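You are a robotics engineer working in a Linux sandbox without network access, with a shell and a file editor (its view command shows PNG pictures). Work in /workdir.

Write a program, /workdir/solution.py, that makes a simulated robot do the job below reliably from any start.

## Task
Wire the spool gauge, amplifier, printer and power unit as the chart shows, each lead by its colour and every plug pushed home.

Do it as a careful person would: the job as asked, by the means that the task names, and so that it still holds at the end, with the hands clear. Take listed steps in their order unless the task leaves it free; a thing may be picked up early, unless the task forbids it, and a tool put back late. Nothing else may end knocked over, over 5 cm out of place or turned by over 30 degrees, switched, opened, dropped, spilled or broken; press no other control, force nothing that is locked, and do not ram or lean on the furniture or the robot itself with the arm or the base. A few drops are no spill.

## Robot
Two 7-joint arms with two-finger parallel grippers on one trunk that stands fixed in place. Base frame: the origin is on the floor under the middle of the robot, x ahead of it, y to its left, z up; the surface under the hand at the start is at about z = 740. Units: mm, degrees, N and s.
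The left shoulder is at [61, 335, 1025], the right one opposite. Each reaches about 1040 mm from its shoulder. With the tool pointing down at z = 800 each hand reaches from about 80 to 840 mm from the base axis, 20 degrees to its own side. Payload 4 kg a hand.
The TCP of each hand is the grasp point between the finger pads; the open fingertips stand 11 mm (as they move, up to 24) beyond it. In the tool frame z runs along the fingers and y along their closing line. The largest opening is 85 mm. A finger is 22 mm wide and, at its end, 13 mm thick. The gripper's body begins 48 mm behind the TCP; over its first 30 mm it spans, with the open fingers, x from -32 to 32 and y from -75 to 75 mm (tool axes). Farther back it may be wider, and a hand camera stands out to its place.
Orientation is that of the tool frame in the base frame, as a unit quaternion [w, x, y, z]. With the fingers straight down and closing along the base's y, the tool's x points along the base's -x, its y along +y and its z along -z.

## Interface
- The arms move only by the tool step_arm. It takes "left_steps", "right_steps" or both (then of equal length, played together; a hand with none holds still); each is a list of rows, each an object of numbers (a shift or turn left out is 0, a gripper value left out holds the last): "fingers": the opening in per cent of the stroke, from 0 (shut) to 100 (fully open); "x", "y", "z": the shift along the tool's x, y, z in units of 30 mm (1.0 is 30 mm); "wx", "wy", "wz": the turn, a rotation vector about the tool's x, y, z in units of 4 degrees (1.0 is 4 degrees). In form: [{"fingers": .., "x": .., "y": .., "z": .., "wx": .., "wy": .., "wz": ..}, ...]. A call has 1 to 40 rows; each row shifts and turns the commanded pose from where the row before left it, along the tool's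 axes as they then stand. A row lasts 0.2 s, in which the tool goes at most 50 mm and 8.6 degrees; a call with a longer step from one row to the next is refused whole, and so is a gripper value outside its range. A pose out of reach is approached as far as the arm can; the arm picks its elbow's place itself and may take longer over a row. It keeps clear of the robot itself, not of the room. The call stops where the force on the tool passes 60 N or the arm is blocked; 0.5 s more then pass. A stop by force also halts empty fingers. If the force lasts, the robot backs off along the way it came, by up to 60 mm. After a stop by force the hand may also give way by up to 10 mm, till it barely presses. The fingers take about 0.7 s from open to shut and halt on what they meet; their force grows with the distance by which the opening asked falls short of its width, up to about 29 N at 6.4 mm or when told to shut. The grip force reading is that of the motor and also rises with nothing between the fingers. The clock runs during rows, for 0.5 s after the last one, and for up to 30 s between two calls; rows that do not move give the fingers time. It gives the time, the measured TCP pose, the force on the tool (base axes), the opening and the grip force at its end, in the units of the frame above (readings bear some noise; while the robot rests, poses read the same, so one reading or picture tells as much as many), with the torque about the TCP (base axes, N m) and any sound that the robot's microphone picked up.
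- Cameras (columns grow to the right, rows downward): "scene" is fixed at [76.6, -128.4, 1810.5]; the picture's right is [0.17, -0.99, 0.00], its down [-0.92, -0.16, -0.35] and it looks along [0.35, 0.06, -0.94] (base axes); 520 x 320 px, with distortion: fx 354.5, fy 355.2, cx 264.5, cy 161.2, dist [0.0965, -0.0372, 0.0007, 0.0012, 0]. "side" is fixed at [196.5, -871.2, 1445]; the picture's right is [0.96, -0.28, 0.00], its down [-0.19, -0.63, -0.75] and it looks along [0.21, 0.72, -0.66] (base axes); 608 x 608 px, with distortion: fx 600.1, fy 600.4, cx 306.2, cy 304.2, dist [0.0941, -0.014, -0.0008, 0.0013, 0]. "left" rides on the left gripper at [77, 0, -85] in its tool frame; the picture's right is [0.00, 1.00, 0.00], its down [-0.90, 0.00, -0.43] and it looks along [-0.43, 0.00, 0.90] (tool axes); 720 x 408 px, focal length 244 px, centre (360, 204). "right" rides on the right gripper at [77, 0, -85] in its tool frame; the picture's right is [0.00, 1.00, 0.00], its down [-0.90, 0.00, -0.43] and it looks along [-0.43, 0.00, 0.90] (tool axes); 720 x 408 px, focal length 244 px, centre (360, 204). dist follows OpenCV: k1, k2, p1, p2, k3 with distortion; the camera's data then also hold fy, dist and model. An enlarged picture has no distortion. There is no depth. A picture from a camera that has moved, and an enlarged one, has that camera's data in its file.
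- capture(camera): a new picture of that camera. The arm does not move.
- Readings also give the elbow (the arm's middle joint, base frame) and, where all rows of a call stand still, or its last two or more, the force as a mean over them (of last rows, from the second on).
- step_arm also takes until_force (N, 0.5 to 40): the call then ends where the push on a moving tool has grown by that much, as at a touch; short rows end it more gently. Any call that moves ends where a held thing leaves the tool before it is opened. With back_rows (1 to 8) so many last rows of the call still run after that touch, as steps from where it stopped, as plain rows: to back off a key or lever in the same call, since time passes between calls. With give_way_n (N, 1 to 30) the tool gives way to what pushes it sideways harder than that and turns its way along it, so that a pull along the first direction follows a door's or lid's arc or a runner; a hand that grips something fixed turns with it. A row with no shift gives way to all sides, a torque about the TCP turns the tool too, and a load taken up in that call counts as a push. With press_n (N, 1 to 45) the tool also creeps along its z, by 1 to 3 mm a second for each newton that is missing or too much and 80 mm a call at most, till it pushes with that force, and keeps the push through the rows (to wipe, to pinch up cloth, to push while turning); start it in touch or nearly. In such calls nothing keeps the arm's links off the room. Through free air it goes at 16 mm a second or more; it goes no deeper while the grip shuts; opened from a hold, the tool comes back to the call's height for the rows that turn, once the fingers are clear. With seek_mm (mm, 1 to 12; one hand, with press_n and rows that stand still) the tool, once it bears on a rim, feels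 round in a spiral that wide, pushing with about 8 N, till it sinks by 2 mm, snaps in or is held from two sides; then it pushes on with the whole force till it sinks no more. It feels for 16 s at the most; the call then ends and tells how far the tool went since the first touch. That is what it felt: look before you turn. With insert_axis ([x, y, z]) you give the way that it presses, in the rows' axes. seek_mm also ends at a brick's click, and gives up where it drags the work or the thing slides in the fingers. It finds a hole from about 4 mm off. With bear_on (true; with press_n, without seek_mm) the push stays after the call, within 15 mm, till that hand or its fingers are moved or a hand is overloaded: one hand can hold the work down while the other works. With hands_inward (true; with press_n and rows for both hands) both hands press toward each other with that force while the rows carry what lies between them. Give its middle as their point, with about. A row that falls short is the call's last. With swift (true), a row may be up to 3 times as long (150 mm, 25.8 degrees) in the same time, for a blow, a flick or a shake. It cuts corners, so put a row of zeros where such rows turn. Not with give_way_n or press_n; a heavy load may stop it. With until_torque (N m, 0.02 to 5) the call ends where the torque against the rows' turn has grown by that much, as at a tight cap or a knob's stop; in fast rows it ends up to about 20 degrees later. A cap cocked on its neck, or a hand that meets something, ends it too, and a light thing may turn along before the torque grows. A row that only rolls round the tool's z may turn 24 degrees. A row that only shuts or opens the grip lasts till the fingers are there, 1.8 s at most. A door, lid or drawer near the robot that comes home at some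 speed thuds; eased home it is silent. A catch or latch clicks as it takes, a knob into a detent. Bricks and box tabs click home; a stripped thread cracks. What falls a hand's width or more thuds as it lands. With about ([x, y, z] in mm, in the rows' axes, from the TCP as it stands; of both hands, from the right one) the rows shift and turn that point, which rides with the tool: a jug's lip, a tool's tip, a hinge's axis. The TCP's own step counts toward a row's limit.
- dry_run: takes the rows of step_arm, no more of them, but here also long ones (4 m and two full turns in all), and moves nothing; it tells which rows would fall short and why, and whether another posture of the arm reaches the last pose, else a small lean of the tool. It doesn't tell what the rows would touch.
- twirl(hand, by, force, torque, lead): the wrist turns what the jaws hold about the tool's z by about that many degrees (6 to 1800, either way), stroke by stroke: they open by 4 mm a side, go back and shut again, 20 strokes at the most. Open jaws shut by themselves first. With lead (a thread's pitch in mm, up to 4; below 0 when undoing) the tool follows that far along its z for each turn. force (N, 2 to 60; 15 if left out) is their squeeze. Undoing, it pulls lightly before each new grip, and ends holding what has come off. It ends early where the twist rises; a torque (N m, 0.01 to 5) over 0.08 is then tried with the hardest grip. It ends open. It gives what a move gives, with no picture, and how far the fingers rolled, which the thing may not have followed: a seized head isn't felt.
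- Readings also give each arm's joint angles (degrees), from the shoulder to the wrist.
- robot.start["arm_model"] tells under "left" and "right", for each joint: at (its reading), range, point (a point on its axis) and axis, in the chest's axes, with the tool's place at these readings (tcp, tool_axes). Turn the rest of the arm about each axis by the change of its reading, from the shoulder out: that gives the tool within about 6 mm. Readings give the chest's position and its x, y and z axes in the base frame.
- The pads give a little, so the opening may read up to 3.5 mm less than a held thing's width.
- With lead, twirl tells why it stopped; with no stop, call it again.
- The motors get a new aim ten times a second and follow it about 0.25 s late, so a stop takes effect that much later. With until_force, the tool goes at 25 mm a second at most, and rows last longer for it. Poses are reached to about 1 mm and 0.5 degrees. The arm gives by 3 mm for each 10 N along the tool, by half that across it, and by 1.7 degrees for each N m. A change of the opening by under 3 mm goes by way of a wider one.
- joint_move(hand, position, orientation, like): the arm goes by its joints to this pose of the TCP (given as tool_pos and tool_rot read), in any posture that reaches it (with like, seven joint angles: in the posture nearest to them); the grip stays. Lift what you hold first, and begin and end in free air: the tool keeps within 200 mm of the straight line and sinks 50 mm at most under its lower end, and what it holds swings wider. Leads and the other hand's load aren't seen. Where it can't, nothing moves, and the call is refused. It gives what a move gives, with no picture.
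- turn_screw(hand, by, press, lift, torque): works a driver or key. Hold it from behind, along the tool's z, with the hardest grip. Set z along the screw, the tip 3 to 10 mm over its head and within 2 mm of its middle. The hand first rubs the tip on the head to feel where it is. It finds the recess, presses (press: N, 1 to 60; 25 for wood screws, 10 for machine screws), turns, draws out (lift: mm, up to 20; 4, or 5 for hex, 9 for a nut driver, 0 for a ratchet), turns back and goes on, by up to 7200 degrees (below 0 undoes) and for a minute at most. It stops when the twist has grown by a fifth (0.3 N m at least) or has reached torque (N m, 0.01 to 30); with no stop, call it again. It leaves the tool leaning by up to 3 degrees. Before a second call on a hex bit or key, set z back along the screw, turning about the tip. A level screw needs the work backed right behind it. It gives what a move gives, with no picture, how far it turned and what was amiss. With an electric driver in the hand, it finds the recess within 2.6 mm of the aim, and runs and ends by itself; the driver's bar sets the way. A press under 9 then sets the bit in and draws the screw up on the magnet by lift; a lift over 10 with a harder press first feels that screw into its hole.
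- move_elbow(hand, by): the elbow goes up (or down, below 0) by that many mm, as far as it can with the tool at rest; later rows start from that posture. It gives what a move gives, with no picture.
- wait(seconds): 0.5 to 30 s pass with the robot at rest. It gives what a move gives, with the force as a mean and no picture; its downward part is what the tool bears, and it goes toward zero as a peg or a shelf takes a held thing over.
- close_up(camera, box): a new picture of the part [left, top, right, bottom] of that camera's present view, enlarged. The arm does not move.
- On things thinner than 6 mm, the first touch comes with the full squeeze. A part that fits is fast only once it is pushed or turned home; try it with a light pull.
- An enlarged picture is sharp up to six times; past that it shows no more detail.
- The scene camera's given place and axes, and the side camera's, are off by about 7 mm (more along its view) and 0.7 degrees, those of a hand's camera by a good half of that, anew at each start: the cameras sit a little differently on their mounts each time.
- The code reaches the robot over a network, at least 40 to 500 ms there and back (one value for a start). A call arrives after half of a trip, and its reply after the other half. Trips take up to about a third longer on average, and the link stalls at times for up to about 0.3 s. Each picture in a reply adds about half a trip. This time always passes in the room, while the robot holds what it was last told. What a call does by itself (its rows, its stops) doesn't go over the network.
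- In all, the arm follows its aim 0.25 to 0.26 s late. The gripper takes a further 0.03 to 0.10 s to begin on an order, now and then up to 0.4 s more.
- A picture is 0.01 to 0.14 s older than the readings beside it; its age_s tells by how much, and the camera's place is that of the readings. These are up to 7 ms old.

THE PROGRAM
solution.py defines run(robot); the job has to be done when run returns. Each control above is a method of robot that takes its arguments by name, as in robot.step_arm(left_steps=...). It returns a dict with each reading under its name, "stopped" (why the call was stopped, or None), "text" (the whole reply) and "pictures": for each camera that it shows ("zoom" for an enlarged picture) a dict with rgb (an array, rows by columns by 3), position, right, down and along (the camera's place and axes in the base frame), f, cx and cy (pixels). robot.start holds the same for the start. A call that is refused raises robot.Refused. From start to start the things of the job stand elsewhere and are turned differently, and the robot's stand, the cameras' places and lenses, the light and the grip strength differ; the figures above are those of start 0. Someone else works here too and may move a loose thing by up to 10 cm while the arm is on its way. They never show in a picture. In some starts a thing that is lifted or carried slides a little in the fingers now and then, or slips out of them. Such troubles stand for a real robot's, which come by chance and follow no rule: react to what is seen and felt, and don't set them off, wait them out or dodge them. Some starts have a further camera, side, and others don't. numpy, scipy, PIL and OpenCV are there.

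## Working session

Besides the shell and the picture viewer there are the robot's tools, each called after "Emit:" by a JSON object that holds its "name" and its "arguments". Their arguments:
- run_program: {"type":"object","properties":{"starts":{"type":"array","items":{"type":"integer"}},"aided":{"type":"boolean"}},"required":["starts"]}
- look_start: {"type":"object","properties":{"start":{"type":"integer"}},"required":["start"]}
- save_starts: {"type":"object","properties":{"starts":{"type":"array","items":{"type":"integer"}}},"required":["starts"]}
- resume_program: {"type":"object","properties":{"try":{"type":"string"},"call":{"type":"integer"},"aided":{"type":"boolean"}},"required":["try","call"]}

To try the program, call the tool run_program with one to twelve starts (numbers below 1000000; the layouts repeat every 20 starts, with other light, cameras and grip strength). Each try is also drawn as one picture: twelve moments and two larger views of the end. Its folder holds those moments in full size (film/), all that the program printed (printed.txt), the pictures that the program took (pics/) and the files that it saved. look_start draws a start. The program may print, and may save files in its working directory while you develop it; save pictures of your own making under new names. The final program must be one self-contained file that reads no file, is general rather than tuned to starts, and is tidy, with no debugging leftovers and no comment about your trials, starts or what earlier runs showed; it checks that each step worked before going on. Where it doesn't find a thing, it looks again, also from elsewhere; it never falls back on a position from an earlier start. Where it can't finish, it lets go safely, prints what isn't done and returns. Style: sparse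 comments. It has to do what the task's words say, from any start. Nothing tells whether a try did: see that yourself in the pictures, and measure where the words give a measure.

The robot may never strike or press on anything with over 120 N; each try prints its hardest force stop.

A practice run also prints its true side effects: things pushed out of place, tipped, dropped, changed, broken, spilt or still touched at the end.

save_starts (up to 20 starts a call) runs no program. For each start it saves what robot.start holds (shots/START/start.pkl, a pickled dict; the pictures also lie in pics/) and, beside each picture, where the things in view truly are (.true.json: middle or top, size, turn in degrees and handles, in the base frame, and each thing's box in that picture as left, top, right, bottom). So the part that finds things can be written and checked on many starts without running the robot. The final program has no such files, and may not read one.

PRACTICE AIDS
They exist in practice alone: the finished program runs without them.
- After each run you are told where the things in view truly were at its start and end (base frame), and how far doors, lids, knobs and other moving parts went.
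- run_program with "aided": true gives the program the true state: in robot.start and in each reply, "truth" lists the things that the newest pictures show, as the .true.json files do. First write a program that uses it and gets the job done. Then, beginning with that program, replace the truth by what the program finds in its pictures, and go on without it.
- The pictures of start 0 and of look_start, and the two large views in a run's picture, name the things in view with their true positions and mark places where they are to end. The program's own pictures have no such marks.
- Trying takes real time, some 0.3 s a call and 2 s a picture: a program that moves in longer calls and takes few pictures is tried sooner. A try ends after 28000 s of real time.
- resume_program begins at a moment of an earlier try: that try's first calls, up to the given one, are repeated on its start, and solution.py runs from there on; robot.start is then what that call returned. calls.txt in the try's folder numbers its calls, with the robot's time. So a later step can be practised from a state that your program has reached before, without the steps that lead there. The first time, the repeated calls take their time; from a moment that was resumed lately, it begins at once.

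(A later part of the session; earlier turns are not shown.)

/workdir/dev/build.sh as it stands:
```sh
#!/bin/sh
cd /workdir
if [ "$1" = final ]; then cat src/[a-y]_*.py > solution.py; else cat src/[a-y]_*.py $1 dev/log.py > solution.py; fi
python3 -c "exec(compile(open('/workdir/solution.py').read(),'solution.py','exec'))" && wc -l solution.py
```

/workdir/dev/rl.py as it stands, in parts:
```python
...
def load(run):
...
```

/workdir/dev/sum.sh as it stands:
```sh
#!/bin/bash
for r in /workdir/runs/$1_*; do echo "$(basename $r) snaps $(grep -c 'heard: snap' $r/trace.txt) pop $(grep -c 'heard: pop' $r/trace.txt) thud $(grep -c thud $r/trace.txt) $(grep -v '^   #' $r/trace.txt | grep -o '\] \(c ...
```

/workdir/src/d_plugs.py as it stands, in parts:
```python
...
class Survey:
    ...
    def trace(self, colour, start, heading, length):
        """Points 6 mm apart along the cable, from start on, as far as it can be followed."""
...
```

View /workdir/v/m.png

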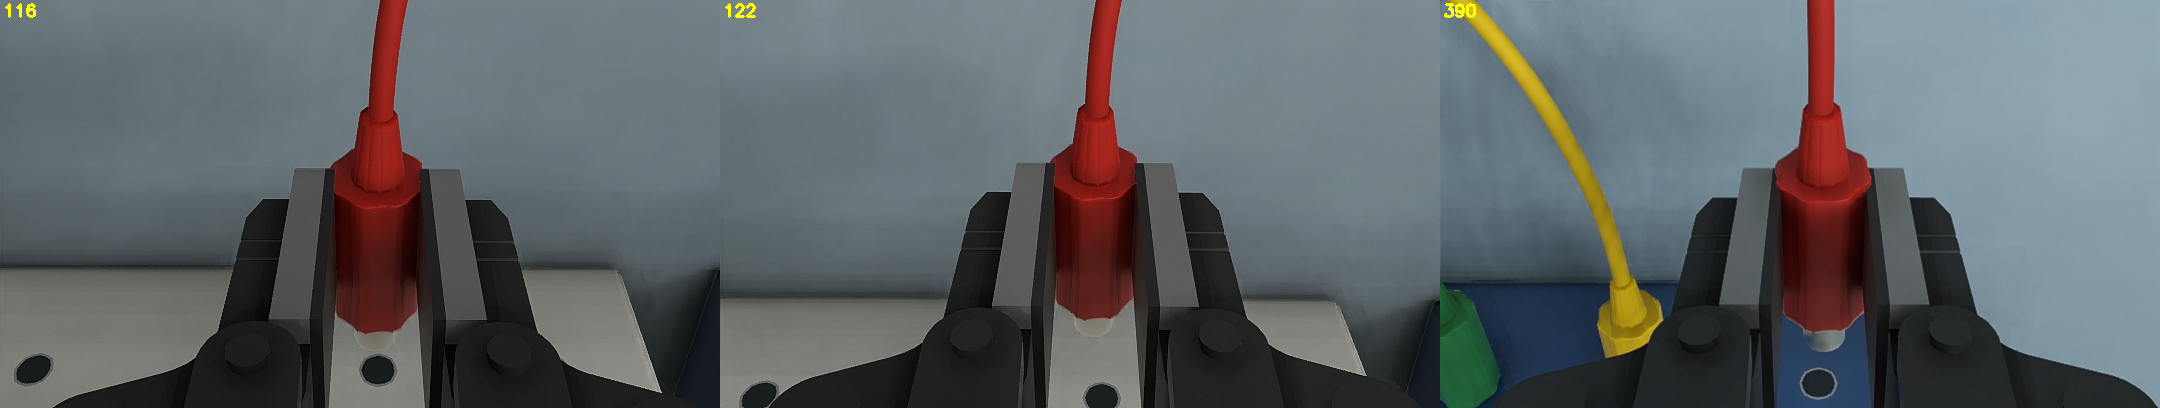

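```bash
cd /workdir && cat > dev/hold5.py <<'EOF'
import sys,re,glob,pickle,numpy as np
rows=[]
for pat in sys.argv[1:]:
  for d in sorted(glob.glob(f'/workdir/runs/{pat}_*')):
    T=open(d+'/trace.txt').read().split('\n');f=open(d+'/log.pkl','rb');truth={}
    while True:
        try: n,name,tag,kw,r=pickle.load(f)
        except Exception: break
        if tag.startswith('check_hold'): truth[n]=r.get('truth',[])
    for i,l in enumerate(T):
        m=re.search(r'# (\d+) close_up \w+ check_hold (\w+)',l)
        if not m or m[2]=='black': continue
        k=re.findall(r'<(\w+) \[([^\]]*)\] h(\S+) p(\S+) s([\d.]+)',T[i+1])
        if len(k)<2: continue
        (a,b)=k;pa,pb=[np.array(x[1].split(),float) for x in k]
        ts=[t for t in truth.get(int(m[1]),[]) if t['name']==m[2]+' plug' and np.linalg.norm(np.array(t['centre'])-pb)<25]
        if not ts: continue
        t=ts[0];res=next((x.split('->')[1].strip() for x in T[i:i+14] if 'push_home ->' in x),'-')
        rows.append((d.split('/')[-1],int(m[1]),m[2],float(a[3])-float(b[3]),float(b[3]),90-t.get('tilt',90),np.round(pa-pb,1),np.round(np.array(t['centre'])-pb,1),float(a[4]),res))
print(len(rows))
for r in sorted(rows,key=lambda r:r[3]):
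    if abs(r[3])>=3.5 or abs(r[5])>=4 or r[9]!='True' or np.linalg.norm(r[6])>4: print(r[0][:3]+r[0][9:],r[1],r[2][:3],f'fit{r[3]:.1f} true{r[5]}',r[6][[0,2]],r[7][[0,2]],r[8],r[9])
EOF
python3 dev/hold5.py 009 010 011
```

```text
375
00923 340 gre fit-11.5 true15 [0.5 1.8] [-1.3  3.4] 0.94 True
01054 470 blu fit-10.6 true13 [-1.3  2.9] [-2.4  3.9] 0.93 True
00934 130 red fit-9.5 true11 [1.2 0.9] [-2.4  3.2] 1.02 True
00934 125 red fit-8.9 true11 [0.9 1.7] [-1.7  3.3] 0.97 False
01053 168 gre fit-8.0 true4 [-1.9 -1.3] [-1.1 -0.1] 0.94 True
01174 261 yel fit-6.8 true7 [3.7 2.3] [4.3 1.5] 1.01 True
01043 209 blu fit-5.8 true1 [-1.  -0.9] [-1.3  0.9] 0.95 True
00917 135 red fit-5.7 true8 [3.5 3.2] [-0.5  1.8] 0.84 False
01165 294 blu fit-5.6 true9 [1.5 1.1] [0.  3.5] 1.03 True
01160 235 blu fit-5.4 true0 [-0.8 -0.6] [-1.6  0. ] 0.95 True
00934 406 blu fit-4.7 true8 [1.3 1.8] [-1.5  3.9] 0.98 False
00917 227 blu fit-4.5 true1 [ 2.4 -0.1] [-2.4 -0.5] 0.82 True
00934 401 blu fit-4.2 true8 [1.6 1.9] [-2.   4.5] 0.99 False
01053 253 blu fit-4.0 true0 [-0.8 -2. ] [-0.5 -0.2] 0.95 True
01041 287 blu fit-3.9 true0 [ 1.6 -2.1] [-0.2 -0.1] 0.97 True
01173 221 blu fit-3.6 true0 [-1.7 -0.8] [-1.4 -0.2] 0.98 True
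00915 232 whi fit-3.0 true5 [ 1.  -2.2] [-2.8  1.6] 0.58 True
01175 122 red fit-2.9 true5 [-0.9  0. ] [-1.7  1.2] 0.98 True
01040 729 whi fit-2.6 true33 [8.2 2.8] [-0.9  5.1] 0.4 False
01040 380 whi fit-2.5 true-5 [-0.6  0.4] [-2.3  0.3] 0.61 False
00917 141 red fit-1.8 true3 [-2.9  1.9] [-5.9 -0.6] 0.9 True
00934 434 blu fit-1.3 true5 [-0.6 -0.4] [-2.6  1. ] 1.03 True
01040 577 gre fit-1.2 true6 [-0.4  0.2] [0.1 0.8] 0.87 False
00934 428 blu fit-1.2 true5 [-0.1 -0.8] [-2.4  0.9] 1.03 False
01173 104 gre fit-0.6 true0 [-3.7  2.6] [-1.1 -0.6] 1.0 True
0098 145 gre fit-0.3 true4 [ 3.2 -1.5] [0.5 0.5] 0.98 True
00917 313 whi fit1.0 true0 [3.1 1.9] [-2.4 -0.4] 0.47 True
00917 161 whi fit1.9 true0 [2.8 2.3] [-2.9  0.5] 0.46 True
00917 297 whi fit2.3 true0 [-2.8 -0.6] [-1.9 -0.5] 0.28 -
00917 349 yel fit2.3 true0 [3.5 2.1] [ 0.  -0.6] 0.99 True
00934 262 gre fit2.3 true-11 [ 2.1 -0.7] [-0.8  2.6] 0.92 True
00917 260 yel fit2.5 true-1 [2.8 2.1] [-1.6  0.5] 0.89 True
00915 316 blu fit3.5 true0 [ 3.2 -2. ] [ 0.  -0.5] 1.0 True
0098 326 blu fit3.5 true0 [ 2.3 -2.3] [-0.9 -0.4] 1.0 True
00912 295 blu fit3.6 true0 [ 1.6 -1.9] [-0.9 -0.1] 1.02 True
00918 281 blu fit3.6 true0 [ 3.4 -2.4] [0.6 0.1] 0.92 True
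01041 395 red fit3.6 true-3 [-1.   1.1] [-0.2 -0.5] 1.1 True
00915 352 gre fit3.7 true-1 [ 3.3 -1.6] [ 0.9 -0.3] 1.05 True
00921 357 blu fit3.7 true0 [ 4.5 -2.7] [ 0.3 -0.6] 1.0 True
00917 279 blu fit3.8 true-1 [2.2 2. ] [-1.6  0.1] 0.94 True
00919 277 blu fit4.1 true0 [ 2.4 -2.5] [-0.1 -0.2] 1.01 True
01171 363 red fit4.1 true-4 [-0.5  0.4] [ 0.3 -0.8] 1.07 True
00918 299 blu fit4.2 true0 [ 2.3 -2.7] [-1.5 -0.5] 0.99 True
01160 478 whi fit4.2 true-5 [ 0.7 -0.9] [ 0.6 -1.7] 0.53 True
00912 276 blu fit4.5 true-1 [ 0.7 -2. ] [-0.6 -0.6] 0.93 True
01174 438 red fit4.5 true-3 [0.4 0.7] [0.3 0.4] 1.06 True
01046 345 red fit4.6 true-4 [-0.7  1.3] [-0.7  0.8] 1.08 True
01168 353 red fit4.7 true-4 [-0.2  0.8] [-1.   0.5] 1.08 True
01168 245 blu fit4.8 true-4 [-0.4 -0.1] [-0.7 -0.7] 0.99 True
01171 309 gre fit4.8 true-4 [-0.4  0.3] [-0.1 -0.3] 1.08 True
01175 116 red fit4.9 true0 [ 2.3 -1.4] [0.3 0.2] 0.99 False
00921 393 yel fit4.9 true-4 [ 2.8 -0.8] [0.6 0.3] 1.06 True
00921 339 gre fit5.2 true-3 [ 0.5 -1. ] [0.1 0.4] 1.03 True
01040 724 whi fit5.2 true29 [2.1 1.9] [0.3 6.7] 0.47 False
00919 259 yel fit5.3 true-3 [ 1.5 -1.1] [0.  0.8] 0.97 True
01171 191 whi fit5.5 true-7 [7.2 4.1] [6.  2.8] 0.47 True
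01046 254 blu fit5.6 true-4 [-1.5  0.3] [-1.2 -0.4] 1.07 True
01160 271 whi fit5.6 true0 [2.5 2.5] [-1.1  0.2] 0.48 True
01045 196 whi fit5.6 true0 [1.  0.8] [-0.2 -0.5] 0.61 True
0098 126 red fit6.4 true-5 [0.3 0.6] [-1.2  0.7] 0.98 True
01056 301 gre fit6.4 true-5 [1.3 0. ] [-0.4  0.7] 1.06 True
01040 599 gre fit6.8 true-7 [-1.1  1.9] [-2.5  1.4] 0.99 True
01041 323 whi fit6.8 true-5 [-1.3 -1.3] [-2.3 -1. ] 0.6 True
01051 219 whi fit7.1 true-6 [1.5 1.8] [-0.1  1.5] 0.56 True
01040 571 gre fit11.9 true11 [-0.5  1.9] [-0.8  2.7] 0.83 False
01040 374 whi fit12.0 true-11 [-0.6  2.5] [-3.3  2.4] 0.61 False
```

```bash
cd /workdir && dev/build.sh && awk 'length>100{print FILENAME": "FNR}' src/*.py
```

```text
1660 solution.py
src/f_job.py: 666
src/f_job.py: 679
src/f_job.py: 715
```

Emit:
{"name": "run_program", "arguments": {"starts": [80,82,83,84,85,86,92,94,96,97,98,99], "aided": true}}

```text
start 80: the program ran to its end; ended at 847 s after 400 calls; force stops 0; side effects: none; picture: runs/012_start80/film.png
truly, at the start (base frame, mm): red lead middle [497.0, 36.0, 743.0]; red plug middle [491.0, 310.0, 747.0], turned 2.0 degrees; red plug middle [470.0, -236.0, 747.0], turned 165.0 degrees; yellow lead middle [326.0, -37.0, 743.0]; yellow plug middle [339.0, 237.0, 747.0], turned -2.0 degrees; yellow plug middle [318.0, -312.0, 747.0], turned 178.0 degrees; green lead middle [416.0, 35.0, 743.0]; green plug middle [417.0, 309.0, 747.0], turned -1.0 degrees; green plug middle [405.0, -240.0, 747.0], turned 176.0 degrees; blue lead middle [295.0, -218.0, 743.0]; blue plug middle [280.0, 56.0, 747.0], turned 2.0 degrees; blue plug middle [304.0, -493.0, 747.0], turned -178.0 degrees; white lead middle [493.0, -313.0, 743.0]; white plug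 middle [534.0, -84.0, 746.0], turned -9.0 degrees; white plug middle [450.0, -542.0, 746.0], turned 170.0 degrees; black lead middle [407.0, -114.0, 744.0]
truly, at the end (base frame, mm): red lead middle [446.0, 106.0, 756.0]; red plug middle [574.0, 247.0, 781.0], turned -89.0 degrees; red plug middle [574.0, -33.0, 780.0], turned -90.0 degrees; yellow lead middle [455.0, 32.0, 761.0]; yellow plug middle [574.0, 199.0, 781.0], turned -91.0 degrees; yellow plug middle [574.0, -129.0, 781.0], turned -89.0 degrees; green lead middle [434.0, 94.0, 757.0]; green plug middle [574.0, 151.0, 781.0], turned -90.0 degrees; green plug middle [574.0, 15.0, 781.0], turned -91.0 degrees; blue lead middle [435.0, 5.0, 759.0]; blue plug middle [573.0, 103.0, 781.0], turned -89.0 degrees; blue plug middle [575.0, -81.0, 780.0], turned -90.0 degrees; white lead middle [457.0, -248.0, 760.0]; white plug middle [574.0, -177.0, 780.0], turned -90.0 degrees; white plug middle [573.0, -335.0, 780.0], turned -90.0 degrees; black lead middle [472.0, -320.0, 766.0]

start 82: the program ran to its end; ended at 703 s after 364 calls; force stops 0; side effects: none; picture: runs/012_start82/film.png
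truly, at the start (base frame, mm): red lead middle [462.0, 126.0, 743.0]; red plug middle [465.0, 400.0, 747.0], turned 0.0 degrees; red plug middle [422.0, -144.0, 747.0], turned 162.0 degrees; yellow lead middle [382.0, 12.0, 744.0]; yellow plug middle [432.0, 281.0, 747.0], turned -10.0 degrees; yellow plug middle [338.0, -259.0, 747.0], turned 171.0 degrees; green lead middle [388.0, 45.0, 744.0]; green plug middle [368.0, 319.0, 747.0], turned 2.0 degrees; green plug middle [406.0, -229.0, 747.0], turned -177.0 degrees; blue lead middle [303.0, -97.0, 743.0]; blue plug middle [276.0, 176.0, 747.0], turned 5.0 degrees; blue plug middle [326.0, -371.0, 747.0], turned -175.0 degrees; white lead middle [371.0, -137.0, 743.0]; white plug middle [351.0, 96.0, 746.0], turned 5.0 degrees; white plug middle [389.0, -370.0, 746.0], turned -175.0 degrees; black lead middle [486.0, -112.0, 743.0]
truly, at the end (base frame, mm): red lead middle [446.0, 208.0, 757.0]; red plug middle [574.0, 347.0, 780.0], turned -90.0 degrees; red plug middle [574.0, 67.0, 781.0], turned -91.0 degrees; yellow lead middle [454.0, 133.0, 760.0]; yellow plug middle [574.0, 299.0, 781.0], turned -90.0 degrees; yellow plug middle [574.0, -29.0, 781.0], turned -90.0 degrees; green lead middle [433.0, 174.0, 758.0]; green plug middle [574.0, 251.0, 781.0], turned -89.0 degrees; green plug middle [574.0, 115.0, 781.0], turned -91.0 degrees; blue lead middle [435.0, 103.0, 759.0]; blue plug middle [574.0, 203.0, 780.0], turned -90.0 degrees; blue plug middle [574.0, 19.0, 781.0], turned -91.0 degrees; white lead middle [454.0, -160.0, 761.0]; white plug middle [573.0, -77.0, 781.0], turned -90.0 degrees; white plug middle [573.0, -235.0, 781.0], turned -90.0 degrees; black lead middle [463.0, -244.0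, 760.0]

start 83: the program ran to its end; ended at 861 s after 421 calls; force stops 0; side effects: none; picture: runs/012_start83/film.png
truly, at the start (base frame, mm): red lead middle [587.0, -135.0, 743.0]; red plug middle [608.0, 139.0, 747.0], turned -5.0 degrees; red plug middle [563.0, -408.0, 747.0], turned 175.0 degrees; yellow lead middle [374.0, -13.0, 743.0]; yellow plug middle [360.0, 261.0, 747.0], turned 3.0 degrees; yellow plug middle [376.0, -288.0, 747.0], turned 178.0 degrees; green lead middle [528.0, 29.0, 743.0]; green plug middle [468.0, 296.0, 747.0], turned 12.0 degrees; green plug middle [585.0, -240.0, 748.0], turned -165.0 degrees; blue lead middle [430.0, -213.0, 744.0]; blue plug middle [491.0, 50.0, 747.0], turned -2.0 degrees; blue plug middle [350.0, -474.0, 747.0], turned 165.0 degrees; white lead middle [442.0, -223.0, 743.0]; white plug middle [430.0, 7.0, 746.0], turned -12.0 degrees; white plug middle [439.0, -455.0, 746.0], turned 174.0 degrees; black lead middle [541.0, -292.0, 744.0]
truly, at the end (base frame, mm): red lead middle [496.0, 55.0, 756.0]; red plug middle [624.0, 197.0, 780.0], turned -90.0 degrees; red plug middle [624.0, -83.0, 780.0], turned -90.0 degrees; yellow lead middle [504.0, -18.0, 760.0]; yellow plug middle [624.0, 149.0, 781.0], turned -89.0 degrees; yellow plug middle [624.0, -179.0, 780.0], turned -90.0 degrees; green lead middle [490.0, 38.0, 757.0]; green plug middle [624.0, 101.0, 780.0], turned -90.0 degrees; green plug middle [624.0, -35.0, 781.0], turned -84.0 degrees; blue lead middle [485.0, -40.0, 758.0]; blue plug middle [624.0, 53.0, 781.0], turned -89.0 degrees; blue plug middle [624.0, -131.0, 780.0], turned -91.0 degrees; white lead middle [504.0, -295.0, 761.0]; white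 plug middle [623.0, -226.0, 781.0], turned -91.0 degrees; white plug middle [623.0, -384.0, 780.0], turned -93.0 degrees; black lead middle [513.0, -391.0, 760.0]

start 84: the program ran to its end; ended at 703 s after 377 calls; force stops 0; side effects: none; picture: runs/012_start84/film.png
truly, at the start (base frame, mm): red lead middle [481.0, 76.0, 743.0]; red plug middle [443.0, 346.0, 747.0], turned 12.0 degrees; red plug middle [511.0, -197.0, 747.0], turned -174.0 degrees; yellow lead middle [345.0, 185.0, 743.0]; yellow plug middle [353.0, 459.0, 747.0], turned -1.0 degrees; yellow plug middle [341.0, -90.0, 747.0], turned 179.0 degrees; green lead middle [548.0, 153.0, 743.0]; green plug middle [576.0, 426.0, 747.0], turned -8.0 degrees; green plug middle [542.0, -120.0, 747.0], turned -178.0 degrees; blue lead middle [328.0, -13.0, 743.0]; blue plug middle [310.0, 261.0, 747.0], turned 3.0 degrees; blue plug middle [341.0, -287.0, 747.0], turned -177.0 degrees; white lead middle [429.0, -25.0, 743.0]; white plug middle [453.0, 205.0, 746.0], turned 4.0 degrees; white plug middle [390.0, -255.0, 746.0], turned 171.0 degrees; black lead middle [420.0, -173.0, 743.0]
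truly, at the end (base frame, mm): red lead middle [446.0, 199.0, 757.0]; red plug middle [574.0, 347.0, 780.0], turned -90.0 degrees; red plug middle [574.0, 67.0, 781.0], turned -90.0 degrees; yellow lead middle [454.0, 132.0, 764.0]; yellow plug middle [574.0, 299.0, 781.0], turned -91.0 degrees; yellow plug middle [574.0, -29.0, 781.0], turned -89.0 degrees; green lead middle [433.0, 191.0, 757.0]; green plug middle [574.0, 251.0, 781.0], turned -89.0 degrees; green plug middle [574.0, 115.0, 780.0], turned -90.0 degrees; blue lead middle [436.0, 116.0, 758.0]; blue plug middle [574.0, 203.0, 781.0], turned -90.0 degrees; blue plug middle [574.0, 19.0, 780.0], turned -90.0 degrees; white lead middle [454.0, -161.0, 761.0]; white plug middle [573.0, -77.0, 781.0], turned -90.0 degrees; white plug middle [573.0, -235.0, 781.0], turned -90.0 degrees; black lead middle [463.0, -244.0, 760.0]

start 85: the program ran to its end; ended at 817 s after 435 calls; force stops 0; side effects: none; picture: runs/012_start85/film.png
truly, at the start (base frame, mm): red lead middle [544.0, 88.0, 744.0]; red plug middle [586.0, 359.0, 747.0], turned -9.0 degrees; red plug middle [493.0, -181.0, 748.0], turned 174.0 degrees; yellow lead middle [298.0, 10.0, 743.0]; yellow plug middle [291.0, 283.0, 747.0], turned 2.0 degrees; yellow plug middle [322.0, -261.0, 747.0], turned -171.0 degrees; green lead middle [513.0, 92.0, 743.0]; green plug middle [459.0, 361.0, 747.0], turned 11.0 degrees; green plug middle [562.0, -178.0, 747.0], turned -169.0 degrees; blue lead middle [313.0, -223.0, 743.0]; blue plug middle [291.0, 46.0, 747.0], turned 17.0 degrees; blue plug middle [314.0, -496.0, 747.0], turned -178.0 degrees; white lead middle [380.0, -255.0, 743.0]; white plug middle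 [370.0, -22.0, 746.0], turned 2.0 degrees; white plug middle [389.0, -489.0, 746.0], turned -178.0 degrees; black lead middle [504.0, -128.0, 743.0]
truly, at the end (base frame, mm): red lead middle [479.0, 106.0, 756.0]; red plug middle [574.0, 248.0, 781.0], turned -90.0 degrees; red plug middle [574.0, -33.0, 781.0], turned -91.0 degrees; yellow lead middle [455.0, 28.0, 759.0]; yellow plug middle [574.0, 199.0, 781.0], turned -89.0 degrees; yellow plug middle [574.0, -129.0, 781.0], turned -89.0 degrees; green lead middle [501.0, 84.0, 761.0]; green plug middle [574.0, 151.0, 781.0], turned -84.0 degrees; green plug middle [574.0, 15.0, 781.0], turned -91.0 degrees; blue lead middle [443.0, -2.0, 758.0]; blue plug middle [574.0, 103.0, 781.0], turned -85.0 degrees; blue plug middle [573.0, -81.0, 781.0], turned 89.0 degrees; white lead middle [455.0, -260.0, 761.0]; white plug middle [573.0, -177.0, 780.0], turned -90.0 degrees; white plug middle [573.0, -335.0, 781.0], turned -90.0 degrees; black lead middle [462.0, -344.0, 761.0]

start 86: the program ran to its end; ended at 658 s after 368 calls; force stops 0; side effects: none; picture: runs/012_start86/film.png
truly, at the start (base frame, mm): red lead middle [451.0, -106.0, 743.0]; red plug middle [472.0, 168.0, 747.0], turned -5.0 degrees; red plug middle [425.0, -379.0, 747.0], turned 175.0 degrees; yellow lead middle [257.0, -78.0, 743.0]; yellow plug middle [240.0, 196.0, 747.0], turned 4.0 degrees; yellow plug middle [279.0, -351.0, 747.0], turned -176.0 degrees; green lead middle [411.0, 121.0, 743.0]; green plug middle [362.0, 391.0, 747.0], turned 10.0 degrees; green plug middle [456.0, -150.0, 747.0], turned -170.0 degrees; blue lead middle [344.0, -100.0, 743.0]; blue plug middle [319.0, 174.0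, 747.0], turned 5.0 degrees; blue plug middle [363.0, -373.0, 747.0], turned -175.0 degrees; white lead middle [298.0, -233.0, 743.0]; white plug middle [299.0, 1.0, 746.0], turned 0.0 degrees; white plug middle [297.0, -466.0, 746.0], turned 180.0 degrees; black lead middle [391.0, -241.0, 743.0]
truly, at the end (base frame, mm): red lead middle [395.0, 102.0, 758.0]; red plug middle [524.0, 247.0, 781.0], turned -89.0 degrees; red plug middle [524.0, -33.0, 781.0], turned -90.0 degrees; yellow lead middle [404.0, 31.0, 764.0]; yellow plug middle [524.0, 199.0, 781.0], turned -91.0 degrees; yellow plug middle [524.0, -129.0, 781.0], turned -89.0 degrees; green lead middle [383.0, 75.0, 758.0]; green plug middle [524.0, 151.0, 781.0], turned -89.0 degrees; green plug middle [524.0, 15.0, 781.0], turned -91.0 degrees; blue lead middle [385.0, 12.0, 758.0]; blue plug middle [524.0, 103.0, 781.0], turned -89.0 degrees; blue plug middle [524.0, -81.0, 781.0], turned -91.0 degrees; white lead middle [404.0, -260.0, 760.0]; white plug middle [522.0, -177.0, 779.0], turned -90.0 degrees; white plug middle [523.0, -335.0, 781.0], turned -90.0 degrees; black lead middle [412.0, -344.0, 758.0]

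start 92: the program ran to its end; ended at 663 s after 389 calls; force stops 0; side effects: none; picture: runs/012_start92/film.png
truly, at the start (base frame, mm): red lead middle [645.0, 113.0, 743.0]; red plug middle [651.0, 387.0, 747.0], turned -2.0 degrees; red plug middle [633.0, -162.0, 747.0], turned 178.0 degrees; yellow lead middle [481.0, -25.0, 743.0]; yellow plug middle [461.0, 249.0, 747.0], turned 5.0 degrees; yellow plug middle [506.0, -298.0, 747.0], turned -175.0 degrees; green lead middle [558.0, 81.0, 743.0]; green plug middle [603.0, 352.0, 747.0], turned -10.0 degrees; green plug middle [508.0, -189.0, 747.0], turned 170.0 degrees; blue lead middle [394.0, -196.0, 743.0]; blue plug middle [384.0, 79.0, 747.0], turned 2.0 degrees; blue plug middle [399.0, -470.0, 747.0], turned -178.0 degrees; white lead middle [473.0, -191.0, 743.0]; white plug middle [466.0, 43.0, 746.0], turned 2.0 degrees; white plug middle [480.0, -424.0, 746.0], turned -178.0 degrees; black lead middle [612.0, -302.0, 743.0]
truly, at the end (base frame, mm): red lead middle [545.0, 150.0, 758.0]; red plug middle [674.0, 297.0, 780.0], turned -90.0 degrees; red plug middle [674.0, 17.0, 781.0], turned -91.0 degrees; yellow lead middle [554.0, 81.0, 762.0]; yellow plug middle [674.0, 249.0, 781.0], turned -91.0 degrees; yellow plug middle [674.0, -79.0, 781.0], turned -90.0 degrees; green lead middle [536.0, 120.0, 757.0]; green plug middle [674.0, 201.0, 780.0], turned -89.0 degrees; green plug middle [674.0, 65.0, 781.0], turned -91.0 degrees; blue lead middle [534.0, 57.0, 760.0]; blue plug middle [674.0, 153.0, 781.0], turned -89.0 degrees; blue plug middle [674.0, -31.0, 781.0], turned -91.0 degrees; white lead middle [554.0, -210.0, 762.0]; white plug middle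 [673.0, -127.0, 781.0], turned -90.0 degrees; white plug middle [673.0, -285.0, 781.0], turned -90.0 degrees; black lead middle [563.0, -294.0, 760.0]

start 94: the program ran to its end; ended at 769 s after 426 calls; force stops 0; side effects: none; picture: runs/012_start94/film.png
truly, at the start (base frame, mm): red lead middle [551.0, -22.0, 744.0]; red plug middle [518.0, 250.0, 747.0], turned 5.0 degrees; red plug middle [622.0, -283.0, 748.0], turned -149.0 degrees; yellow lead middle [425.0, -94.0, 743.0]; yellow plug middle [494.0, 172.0, 747.0], turned -14.0 degrees; yellow plug middle [362.0, -361.0, 748.0], turned 170.0 degrees; green lead middle [426.0, -208.0, 743.0]; green plug middle [486.0, 60.0, 747.0], turned -13.0 degrees; green plug middle [352.0, -473.0, 747.0], turned 165.0 degrees; blue lead middle [381.0, -400.0, 744.0]; blue plug middle [335.0, -130.0, 747.0], turned 9.0 degrees; blue plug middle [423.0, -672.0, 747.0], turned -170.0 degrees; white lead middle [544.0, -391.0, 743.0]; white plug middle [536.0, -159.0, 746.0], turned 5.0 degrees; white plug middle [542.0, -625.0, 746.0], turned 180.0 degrees; black lead middle [528.0, -365.0, 744.0]
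truly, at the end (base frame, mm): red lead middle [495.0, 12.0, 758.0]; red plug middle [624.0, 147.0, 781.0], turned -84.0 degrees; red plug middle [624.0, -133.0, 780.0], turned -90.0 degrees; yellow lead middle [505.0, -67.0, 758.0]; yellow plug middle [624.0, 99.0, 781.0], turned -91.0 degrees; yellow plug middle [624.0, -229.0, 780.0], turned -90.0 degrees; green lead middle [482.0, -19.0, 759.0]; green plug middle [624.0, 51.0, 781.0], turned -89.0 degrees; green plug middle [624.0, -84.0, 780.0], turned -91.0 degrees; blue lead middle [543.0, -32.0, 769.0]; blue plug middle [624.0, 3.0, 781.0], turned -91.0 degrees; blue plug middle [624.0, -181.0, 781.0], turned -90.0 degrees; white lead middle [507.0, -371.0, 761.0]; white plug middle [623.0, -277.0, 781.0], turned -89.0 degrees; white plug middle [623.0, -435.0, 781.0], turned -89.0 degrees; black lead middle [512.0, -443.0, 763.0]

start 96: the program ran to its end; ended at 874 s after 402 calls; force stops 0; side effects: none; picture: runs/012_start96/film.png
truly, at the start (base frame, mm): red lead middle [560.0, -24.0, 743.0]; red plug middle [580.0, 249.0, 747.0], turned -5.0 degrees; red plug middle [535.0, -298.0, 747.0], turned 175.0 degrees; yellow lead middle [310.0, -135.0, 743.0]; yellow plug middle [312.0, 140.0, 747.0], turned 0.0 degrees; yellow plug middle [312.0, -409.0, 747.0], turned 180.0 degrees; green lead middle [393.0, -197.0, 743.0]; green plug middle [365.0, 76.0, 747.0], turned 4.0 degrees; green plug middle [415.0, -471.0, 747.0], turned -175.0 degrees; blue lead middle [347.0, -263.0, 744.0]; blue plug middle [411.0, 3.0, 748.0], turned -23.0 degrees; blue plug middle [309.0, -535.0, 747.0], turned 172.0 degrees; white lead middle [437.0, -408.0, 743.0]; white plug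 middle [419.0, -176.0, 746.0], turned 4.0 degrees; white plug middle [455.0, -641.0, 746.0], turned -176.0 degrees; black lead middle [561.0, -300.0, 743.0]
truly, at the end (base frame, mm): red lead middle [446.0, -2.0, 758.0]; red plug middle [574.0, 147.0, 781.0], turned -89.0 degrees; red plug middle [574.0, -133.0, 781.0], turned -91.0 degrees; yellow lead middle [454.0, -68.0, 765.0]; yellow plug middle [574.0, 99.0, 781.0], turned -91.0 degrees; yellow plug middle [574.0, -229.0, 781.0], turned -89.0 degrees; green lead middle [434.0, -4.0, 759.0]; green plug middle [574.0, 51.0, 781.0], turned -90.0 degrees; green plug middle [574.0, -85.0, 781.0], turned -91.0 degrees; blue lead middle [436.0, -83.0, 759.0]; blue plug middle [574.0, 3.0, 781.0], turned -89.0 degrees; blue plug middle [574.0, -181.0, 781.0], turned -91.0 degrees; white lead middle [454.0, -362.0, 761.0]; white plug middle [573.0, -277.0, 781.0], turned -88.0 degrees; white plug middle [573.0, -435.0, 781.0], turned -90.0 degrees; black lead middle [463.0, -444.0, 760.0]

start 97: the program ran to its end; ended at 845 s after 456 calls; force stops 0; side effects: none; picture: runs/012_start97/film.png
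truly, at the start (base frame, mm): red lead middle [489.0, -46.0, 744.0]; red plug middle [472.0, 226.0, 747.0], turned 6.0 degrees; red plug middle [522.0, -315.0, 747.0], turned -168.0 degrees; yellow lead middle [305.0, -137.0, 743.0]; yellow plug middle [287.0, 137.0, 747.0], turned 4.0 degrees; yellow plug middle [325.0, -411.0, 747.0], turned -178.0 degrees; green lead middle [384.0, -212.0, 743.0]; green plug middle [365.0, 61.0, 747.0], turned 3.0 degrees; green plug middle [398.0, -487.0, 747.0], turned -177.0 degrees; blue lead middle [328.0, -217.0, 743.0]; blue plug middle [310.0, 57.0, 747.0], turned 3.0 degrees; blue plug middle [340.0, -491.0, 747.0], turned -180.0 degrees; white lead middle [499.0, -249.0, 743.0]; white plug middle [529.0, -19.0, 746.0], turned -4.0 degrees; white plug middle [470.0, -479.0, 746.0], turned 173.0 degrees; black lead middle [526.0, -410.0, 743.0]
truly, at the end (base frame, mm): red lead middle [445.0, 3.0, 758.0]; red plug middle [574.0, 147.0, 781.0], turned -89.0 degrees; red plug middle [574.0, -133.0, 781.0], turned -91.0 degrees; yellow lead middle [455.0, -69.0, 762.0]; yellow plug middle [574.0, 99.0, 781.0], turned -91.0 degrees; yellow plug middle [574.0, -228.0, 779.0], turned -92.0 degrees; green lead middle [433.0, -11.0, 758.0]; green plug middle [574.0, 51.0, 780.0], turned -90.0 degrees; green plug middle [575.0, -85.0, 780.0], turned -90.0 degrees; blue lead middle [435.0, -88.0, 758.0]; blue plug middle [574.0, 3.0, 780.0], turned -90.0 degrees; blue plug middle [574.0, -181.0, 781.0], turned -91.0 degrees; white lead middle [463.0, -385.0, 762.0]; white plug middle [573.0, -277.0, 781.0], turned -89.0 degrees; white plug middle [573.0, -435.0, 781.0], turned -90.0 degrees; black lead middle [461.0,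 -438.0, 761.0]

start 98: the program ran to its end; ended at 775 s after 407 calls; force stops 0; side effects: none; picture: runs/012_start98/film.png
truly, at the start (base frame, mm): red lead middle [586.0, 69.0, 743.0]; red plug middle [605.0, 343.0, 747.0], turned -5.0 degrees; red plug middle [576.0, -204.0, 747.0], turned -176.0 degrees; yellow lead middle [361.0, 12.0, 743.0]; yellow plug middle [345.0, 286.0, 747.0], turned 4.0 degrees; yellow plug middle [381.0, -262.0, 747.0], turned -176.0 degrees; green lead middle [469.0, -51.0, 743.0]; green plug middle [483.0, 224.0, 747.0], turned -10.0 degrees; green plug middle [461.0, -325.0, 747.0], turned 178.0 degrees; blue lead middle [344.0, -207.0, 743.0]; blue plug middle [331.0, 68.0, 747.0], turned 2.0 degrees; blue plug middle [352.0, -481.0, 747.0], turned -178.0 degrees; white lead middle [526.0, -118.0, 743.0]; white plug middle [503.0, 113.0, 746.0], turned 5.0 degrees; white plug middle [582.0, -341.0, 746.0], turned -166.0 degrees; black lead middle [517.0, -155.0, 743.0]
truly, at the end (base frame, mm): red lead middle [496.0, 151.0, 757.0]; red plug middle [624.0, 297.0, 781.0], turned -89.0 degrees; red plug middle [624.0, 17.0, 781.0], turned -91.0 degrees; yellow lead middle [504.0, 82.0, 764.0]; yellow plug middle [624.0, 249.0, 781.0], turned -91.0 degrees; yellow plug middle [624.0, -79.0, 781.0], turned -89.0 degrees; green lead middle [483.0, 143.0, 758.0]; green plug middle [624.0, 201.0, 781.0], turned -89.0 degrees; green plug middle [624.0, 65.0, 781.0], turned -91.0 degrees; blue lead middle [485.0, 61.0, 758.0]; blue plug middle [624.0, 153.0, 781.0], turned -89.0 degrees; blue plug middle [624.0, -31.0, 780.0], turned -90.0 degrees; white lead middle [506.0, -216.0, 761.0];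 white plug middle [623.0, -127.0, 781.0], turned -90.0 degrees; white plug middle [623.0, -285.0, 781.0], turned -90.0 degrees; black lead middle [511.0, -293.0, 763.0]

start 99: the program ran to its end; ended at 687 s after 393 calls; force stops 0; side effects: none; picture: runs/012_start99/film.png
truly, at the start (base frame, mm): red lead middle [586.0, 100.0, 744.0]; red plug middle [614.0, 368.0, 747.0], turned 3.0 degrees; red plug middle [574.0, -169.0, 747.0], turned 180.0 degrees; yellow lead middle [439.0, 109.0, 743.0]; yellow plug middle [457.0, 383.0, 747.0], turned -3.0 degrees; yellow plug middle [425.0, -165.0, 747.0], turned 177.0 degrees; green lead middle [575.0, 217.0, 743.0]; green plug middle [532.0, 486.0, 747.0], turned 11.0 degrees; green plug middle [632.0, -49.0, 747.0], turned -172.0 degrees; blue lead middle [515.0, 13.0, 744.0]; blue plug middle [527.0, 286.0, 747.0], turned -5.0 degrees; blue plug middle [557.0, -252.0, 747.0], turned -156.0 degrees; white lead middle [521.0, -74.0, 743.0]; white plug middle [464.0, 153.0, 746.0], turned 14.0 degrees; white plug middle [583.0, -299.0, 746.0], turned -167.0 degrees; black lead middle [499.0, -132.0, 744.0]
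truly, at the end (base frame, mm): red lead middle [546.0, 196.0, 758.0]; red plug middle [674.0, 347.0, 781.0], turned -89.0 degrees; red plug middle [674.0, 67.0, 780.0], turned -90.0 degrees; yellow lead middle [554.0, 133.0, 764.0]; yellow plug middle [674.0, 299.0, 780.0], turned -90.0 degrees; yellow plug middle [674.0, -29.0, 781.0], turned -90.0 degrees; green lead middle [541.0, 173.0, 759.0]; green plug middle [674.0, 251.0, 781.0], turned -86.0 degrees; green plug middle [674.0, 115.0, 780.0], turned -90.0 degrees; blue lead middle [535.0, 115.0, 758.0]; blue plug middle [674.0, 203.0, 780.0], turned -90.0 degrees; blue plug middle [674.0, 20.0, 780.0], turned -91.0 degrees; white lead middle [556.0, -168.0, 760.0]; white plug middle [673.0, -77.0, 781.0], turned -90.0 degrees; white plug middle [673.0, -235.0, 781.0], turned -90.0 degrees; black lead middle [561.0, -242.0, 764.0]
```

```bash
cd /workdir && cp -r src old/src12; dev/sum.sh 012; cat > dev/seat.py <<'EOF'
import sys,pickle,numpy as np,re
for a in sys.argv[1:]:
    run,c,y=a.split(':');f=open(f'/workdir/runs/{run}/log.pkl','rb');last=None;print(a)
    while True:
        try: n,name,tag,kw,r=pickle.load(f)
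        except Exception: break
        if r.get('heard'): print('  ',n,tag,r['heard']) if last else 0
        for t in r.get('truth',[]) or []:
            if t['name']==c+' plug' and abs(t['centre'][1]-float(y))<4 and abs(t['centre'][2]-780)<4:
                k=(t['centre'],t['yaw'],t.get('tilt'))
                if k!=last: print('  ',n,tag,*k);last=k
    for l in open(f'/workdir/runs/{run}/trace.txt'):
        m=re.search(r'look_at_socket -> <'+c+r' \[\s*(\S+)\s+(\S+)',l)
        if m and abs(float(m[2])-float(y))<6: print('  ',l.strip())
EOF
python3 dev/seat.py 012_start86:white:-177 011_start74:red:-133 012_start97:yellow:-228 | grep -v snap
```

```text
012_start80 snaps 12 pop 0 thud 0 check_hold=15 connect=13 draw_out=6 inspect_all=1 push_home=15 set_aside=1  400 847.3
012_start82 snaps 12 pop 0 thud 0 check_hold=12 connect=12 draw_out=6 inspect_all=1 push_home=12  364 702.9
012_start83 snaps 12 pop 0 thud 0 check_hold=12 connect=13 draw_out=9 inspect_all=1 push_home=12 rake=1 tow=2  421 860.5
012_start84 snaps 12 pop 0 thud 0 check_hold=12 connect=13 draw_out=6 inspect_all=1 push_home=12 tow=1  377 703.1
012_start85 snaps 12 pop 0 thud 0 check_hold=12 connect=13 draw_out=9 inspect_all=1 push_home=12 set_aside=1 tow=2  435 816.8
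012_start86 snaps 12 pop 0 thud 0 check_hold=12 connect=13 draw_out=5 inspect_all=1 push_home=12 tow=1  368 658.2
012_start92 snaps 12 pop 0 thud 0 check_hold=12 connect=14 draw_out=6 inspect_all=1 push_home=12 tow=1  389 663.3
012_start94 snaps 12 pop 0 thud 0 check_hold=12 connect=14 draw_out=9 inspect_all=1 push_home=12 tow=5  426 769.2
012_start96 snaps 12 pop 0 thud 0 check_hold=12 connect=13 draw_out=7 inspect_all=1 push_home=12 rake=1 set_aside=1 tow=2  402 873.6
012_start97 snaps 12 pop 0 thud 0 check_hold=12 connect=17 draw_out=7 inspect_all=1 push_home=12 tow=4  456 845.1
012_start98 snaps 12 pop 0 thud 0 check_hold=12 connect=14 draw_out=7 inspect_all=1 push_home=12 set_aside=1 tow=3  407 774.9
012_start99 snaps 12 pop 0 thud 0 check_hold=12 connect=14 draw_out=6 inspect_all=1 push_home=12 tow=2  393 686.6
012_start86:white:-177
   192 deliver white [508.0, -175.0, 780.0] -90.0 93
   193 deliver white [512.0, -177.0, 779.0] -90.0 94
   194 push_home white [522.0, -177.0, 779.0] -90.0 93
   260 deliver white [522.0, -177.0, 779.0] -90.0 92
   ...   look_at_socket -> <white [ 522.  -177.6  780.5] h-0 p-0.1 s0.82>
   ..   look_at_socket -> <white [ 522.2 -177.4  780.5] h-0 p-0.1 s0.87>
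011_start74:red:-133
   94 deliver red [607.0, -134.0, 782.0] -91.0 87
   95 deliver red [610.0, -134.0, 782.0] -92.0 87
   96 push_home red [624.0, -133.0, 783.0] -94.0 82
   97 deliver red [623.0, -133.0, 781.0] -91.0 87
   229 deliver green [623.0, -133.0, 780.0] -90.0 90
   231 push_home green [623.0, -133.0, 780.0] -90.0 91
   244 pick yellow [623.0, -133.0, 779.0] -89.0 93
   296 push_home blue [623.0, -133.0, 779.0] -89.0 92
   ...   look_at_socket -> <red [ 624.1 -132.8  780.5] h0 p0.2 s1.26>
   ..   look_at_socket -> <red [ 623.  -132.8  780.5] h0 p1.1 s1.24>
012_start97:yellow:-228
   279 deliver yellow [556.0, -229.0, 780.0] -90.0 90
   280 deliver yellow [561.0, -229.0, 780.0] -90.0 90
   281 push_home yellow [575.0, -229.0, 780.0] -90.0 90
   326 pick black [574.0, -228.0, 778.0] -93.0 94
   327 pick black [574.0, -228.0, 779.0] -93.0 94
   328 deliver black [574.0, -228.0, 779.0] -92.0 93
   ...   look_at_socket -> <yellow [ 576.  -228.5  780.5] h0 p0.2 s1.24>
   ..   look_at_socket -> <yellow [ 574.8 -228.2  780.5] h-0 p1.0 s1.22>
```

```bash
cd /workdir && grep -n 'push_home  ' runs/012_start82/trace.txt | head -4 | cut -c1-100; grep -A1 'push_home  ' runs/012_start82/trace.txt | head -8 | cut -c1-330; grep 'connect  <' runs/012_start82/trace.txt | head -4; cat > /tmp/exp.py <<'EOF'
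import numpy as np
from scipy.spatial.transform import Rotation
def run(robot):
    s=robot.start
    side=min(('left','right'),key=lambda h:s[h+'_width'])
    w,x,y,z=s[side+'_tool_rot'];R=Rotation.from_quat([x,y,z,w]).as_matrix()
    def step(d,n=1):
        v=np.array([d,0,0])@R/30
        r=robot.step_arm(**{side+'_steps':[dict(x=float(v[0]),y=float(v[1]),z=float(v[2]))]+[{}]*3})
        print(d,r[side+'_tool_pos'],r[side+'_contact_force'],r.get('heard') or '')
        return r
    print(s[side+'_tool_pos'])
    for i in range(24):
        r=step(-0.5)
        if 'pop' in str(r.get('heard')): break
    step(-0.5)
    for i in range(30):
        r=step(0.5)
        if r[side+'_contact_force'][0]<-22: break
EOF
cp /tmp/exp.py solution.py
```

```text
184:... [78 161s] push_home  <r hold [-5.7  0.  20. ] lt8.0> 4
239:... [96 195s] push_home  <l hold [-3.1  0.  19.9] lt8.0> 4
334:... [128 256s] push_home  <r hold [-2.6  0.  21.2] lt7.9> 4
432:... [161 322s] push_home  <l hold [-4.2  0.  18.8] lt8.2> 4
... [78 161s] push_home  <r hold [-5.7  0.  20. ] lt8.0> 4
   # 79 step_arm 165.3 r [567.9, -124.9, 800.3] F[-1.1, 0.3, -0.6] w12.5 q[-6, 58, -56, 87, -121, -60, -65] ['the right tool went since the first touch: [7.4, 0.3, 0.9]', 'heard: snap', 'stopped in row 3 (right hand): it sank and bears again, or is held from two sides; the commanded pose is now t']
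--
... [96 195s] push_home  <l hold [-3.1  0.  19.9] lt8.0> 4
   # 97 step_arm 199.4 l [569.9, 67.0, 800.9] F[0.3, -0.8, -0.9] w14.9 q[1, 61, -56, 80, -122, -64, -66] ['the left tool went since the first touch: [7.1, -0.3, 0.7]', 'heard: snap', 'stopped in row 3 (left hand): it sank and bears again, or is held from two sides; the commanded pose is now th']
--
... [128 256s] push_home  <r hold [-2.6  0.  21.2] lt7.9> 4
   # 129 step_arm 260.0 r [570.3, -28.3, 802.6] F[-0.8, 0.8, -0.2] w15.0 q[11, 58, -44, 74, -132, -62, -63] ['the right tool went since the first touch: [7.2, 0.5, 1.2]', 'heard: snap', 'stopped in row 3 (right hand): it sank and bears again, or is held from two sides; the commanded pose is now t']
. [68 140s] connect  <black [486.1 -88.3 746.9] h75 p0.0 s0.94> (amplifier 12 V)
. [86 173s] connect  <red [440.1 -30.7 747.8] h-90 p0.0 s1.04> (amplifier 2)
. [118 234s] connect  <yellow [356.1 -34.8 747.8] h-100 p0.0 s1.04> (amplifier 4)
. [151 300s] connect  <green [415.6 -31.  747.8] h-90 p0.0 s1.05> (amplifier 1)
```

Emit:
{"name": "resume_program", "arguments": {"try": "012_start82", "call": 97, "aided": true}}

```text
start 82: the program ran to its end; ended at 280 s after 52 calls; force stops 0; side effects: wg red lead b is still touched; picture: runs/013_start82/film.png
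truly, at the start (base frame, mm): red lead middle [462.0, 126.0, 743.0]; red plug middle [465.0, 400.0, 747.0], turned 0.0 degrees; red plug middle [422.0, -144.0, 747.0], turned 162.0 degrees; yellow lead middle [382.0, 12.0, 744.0]; yellow plug middle [432.0, 281.0, 747.0], turned -10.0 degrees; yellow plug middle [338.0, -259.0, 747.0], turned 171.0 degrees; green lead middle [388.0, 45.0, 744.0]; green plug middle [368.0, 319.0, 747.0], turned 2.0 degrees; green plug middle [406.0, -229.0, 747.0], turned -177.0 degrees; blue lead middle [303.0, -97.0, 743.0]; blue plug middle [276.0, 176.0, 747.0], turned 5.0 degrees; blue plug middle [326.0, -371.0, 747.0], turned -175.0 degrees; white lead middle [371.0, -137.0, 743.0]; white plug middle [351.0, 96.0, 746.0], turned 5.0 degrees; white plug middle [389.0, -370.0, 746.0], turned -175.0 degrees; black lead middle [486.0, -112.0, 743.0]
truly, at the end (base frame, mm): red lead middle [456.0, 247.0, 750.0]; red plug middle [461.0, 511.0, 747.0], turned -8.0 degrees; red plug middle [573.0, 67.0, 781.0], turned -91.0 degrees; yellow lead middle [382.0, 12.0, 744.0]; yellow plug middle [432.0, 281.0, 747.0], turned -10.0 degrees; yellow plug middle [338.0, -259.0, 747.0], turned 171.0 degrees; green lead middle [388.0, 45.0, 744.0]; green plug middle [368.0, 319.0, 747.0], turned 2.0 degrees; green plug middle [406.0, -229.0, 747.0], turned -177.0 degrees; blue lead middle [303.0, -97.0, 743.0]; blue plug middle [276.0, 176.0, 747.0], turned 5.0 degrees; blue plug middle [326.0, -371.0, 747.0], turned -175.0 degrees; white lead middle [371.0, -137.0, 743.0]; white plug middle [351.0, 96.0, 746.0], turned 5.0 degrees; white plug middle [389.0, -370.0, 746.0], turned -175.0 degrees; black lead middle [452.0, -285.0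, 752.0]
[570.3, 66.9, 802.5]
-0.5 [570.3, 66.9, 802.5] [-1.6, -0.3, 0.5] 
-0.5 [570.3, 66.9, 802.5] [-1.4, 0.3, -0.4] 
-0.5 [570.2, 66.9, 802.4] [2.6, 0.3, 1.7] 
-0.5 [570.2, 66.9, 802.4] [2.4, -0.8, 1.2] 
-0.5 [570.2, 66.9, 802.4] [3.3, 0.2, 1.2] 
-0.5 [570.2, 67.0, 802.4] [5.2, -0.5, -0.9] 
-0.5 [570.2, 67.0, 802.4] [5.4, -2.0, -2.2] 
-0.5 [570.1, 67.0, 802.4] [7.5, -2.4, -1.8] 
-0.5 [570.1, 67.0, 802.3] [7.9, -1.0, -1.7] 
-0.5 [569.7, 67.1, 802.3] [9.2, -1.9, -1.1] 
-0.5 [569.6, 67.1, 802.3] [8.6, -2.4, -1.0] 
-0.5 [569.3, 67.1, 802.3] [9.1, -1.2, -0.4] 
-0.5 [569.3, 67.1, 802.2] [9.0, -2.3, -0.6] 
-0.5 [569.0, 67.1, 802.2] [8.7, -2.6, -1.2] 
-0.5 [567.7, 67.1, 802.4] [8.6, -3.3, -1.4] 
-0.5 [567.5, 67.1, 802.4] [9.1, -2.4, -1.4] 
-0.5 [567.4, 67.1, 802.4] [9.3, -1.4, -0.6] 
-0.5 [566.8, 67.1, 802.2] [9.2, -1.7, -0.1] 
-0.5 [566.8, 67.1, 802.2] [9.8, -1.6, 0.0] 
-0.5 [566.7, 67.1, 802.2] [9.2, -0.5, -0.7] 
-0.5 [560.7, 66.9, 802.8] [0.1, 1.1, 2.7] pop
-0.5 [559.5, 67.8, 800.5] [-0.2, 0.4, -0.6] 
0.5 [560.4, 67.0, 802.3] [-1.0, 1.0, 1.3] 
0.5 [560.4, 67.0, 802.2] [0.4, -0.1, 1.6] 
0.5 [561.3, 67.0, 802.3] [-1.9, 0.2, 0.8] 
0.5 [561.9, 66.8, 802.0] [-1.8, 2.1, 3.6] 
0.5 [561.9, 66.8, 802.0] [-1.6, 1.6, 3.4] 
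0.5 [561.9, 66.8, 802.0] [-1.1, 1.1, 2.9] 
0.5 [562.3, 66.9, 802.0] [-2.8, 1.8, 2.4] 
0.5 [563.0, 66.7, 802.2] [-3.6, 2.3, 3.5] 
0.5 [563.0, 66.7, 802.1] [-4.1, 0.8, 2.4] 
0.5 [563.8, 67.0, 802.1] [-3.2, 2.9, 2.1] 
0.5 [563.8, 67.1, 802.1] [-3.1, 1.1, 2.9] 
0.5 [564.3, 67.1, 802.3] [-4.0, 1.6, 2.8] 
0.5 [564.3, 67.1, 802.3] [-3.1, 0.7, 2.7] 
0.5 [564.3, 67.1, 802.3] [-4.8, 1.3, 1.5] 
0.5 [565.2, 66.9, 802.3] [-5.8, 2.7, 3.0] 
0.5 [565.2, 66.9, 802.3] [-6.2, 2.4, 3.5] 
0.5 [565.4, 66.9, 802.3] [-7.0, 3.6, 2.3] 
0.5 [565.6, 67.0, 802.4] [-8.1, 2.0, 3.2] 
0.5 [566.0, 66.8, 802.3] [-8.4, 3.2, 2.4] 
0.5 [566.0, 66.8, 802.3] [-8.3, 2.9, 2.5] 
0.5 [566.0, 66.8, 802.3] [-9.0, 3.1, 3.4] 
0.5 [566.2, 66.8, 802.3] [-8.5, 2.9, 3.4] 
0.5 [566.7, 66.6, 802.6] [-10.4, 3.6, 4.6] 
0.5 [566.7, 66.6, 802.6] [-10.3, 3.4, 2.0] 
0.5 [566.9, 66.7, 802.6] [-12.0, 3.2, 4.3] 
0.5 [566.9, 66.7, 802.6] [-11.7, 2.8, 3.0] 
0.5 [569.1, 67.1, 802.3] [-8.7, 2.7, 4.0] 
0.5 [569.6, 67.2, 802.2] [-8.9, 1.9, 2.4] snap
0.5 [569.6, 67.2, 802.2] [-10.1, 1.9, 3.9] 
0.5 [570.0, 66.8, 802.2] [-9.0, 2.4, 3.4]
```

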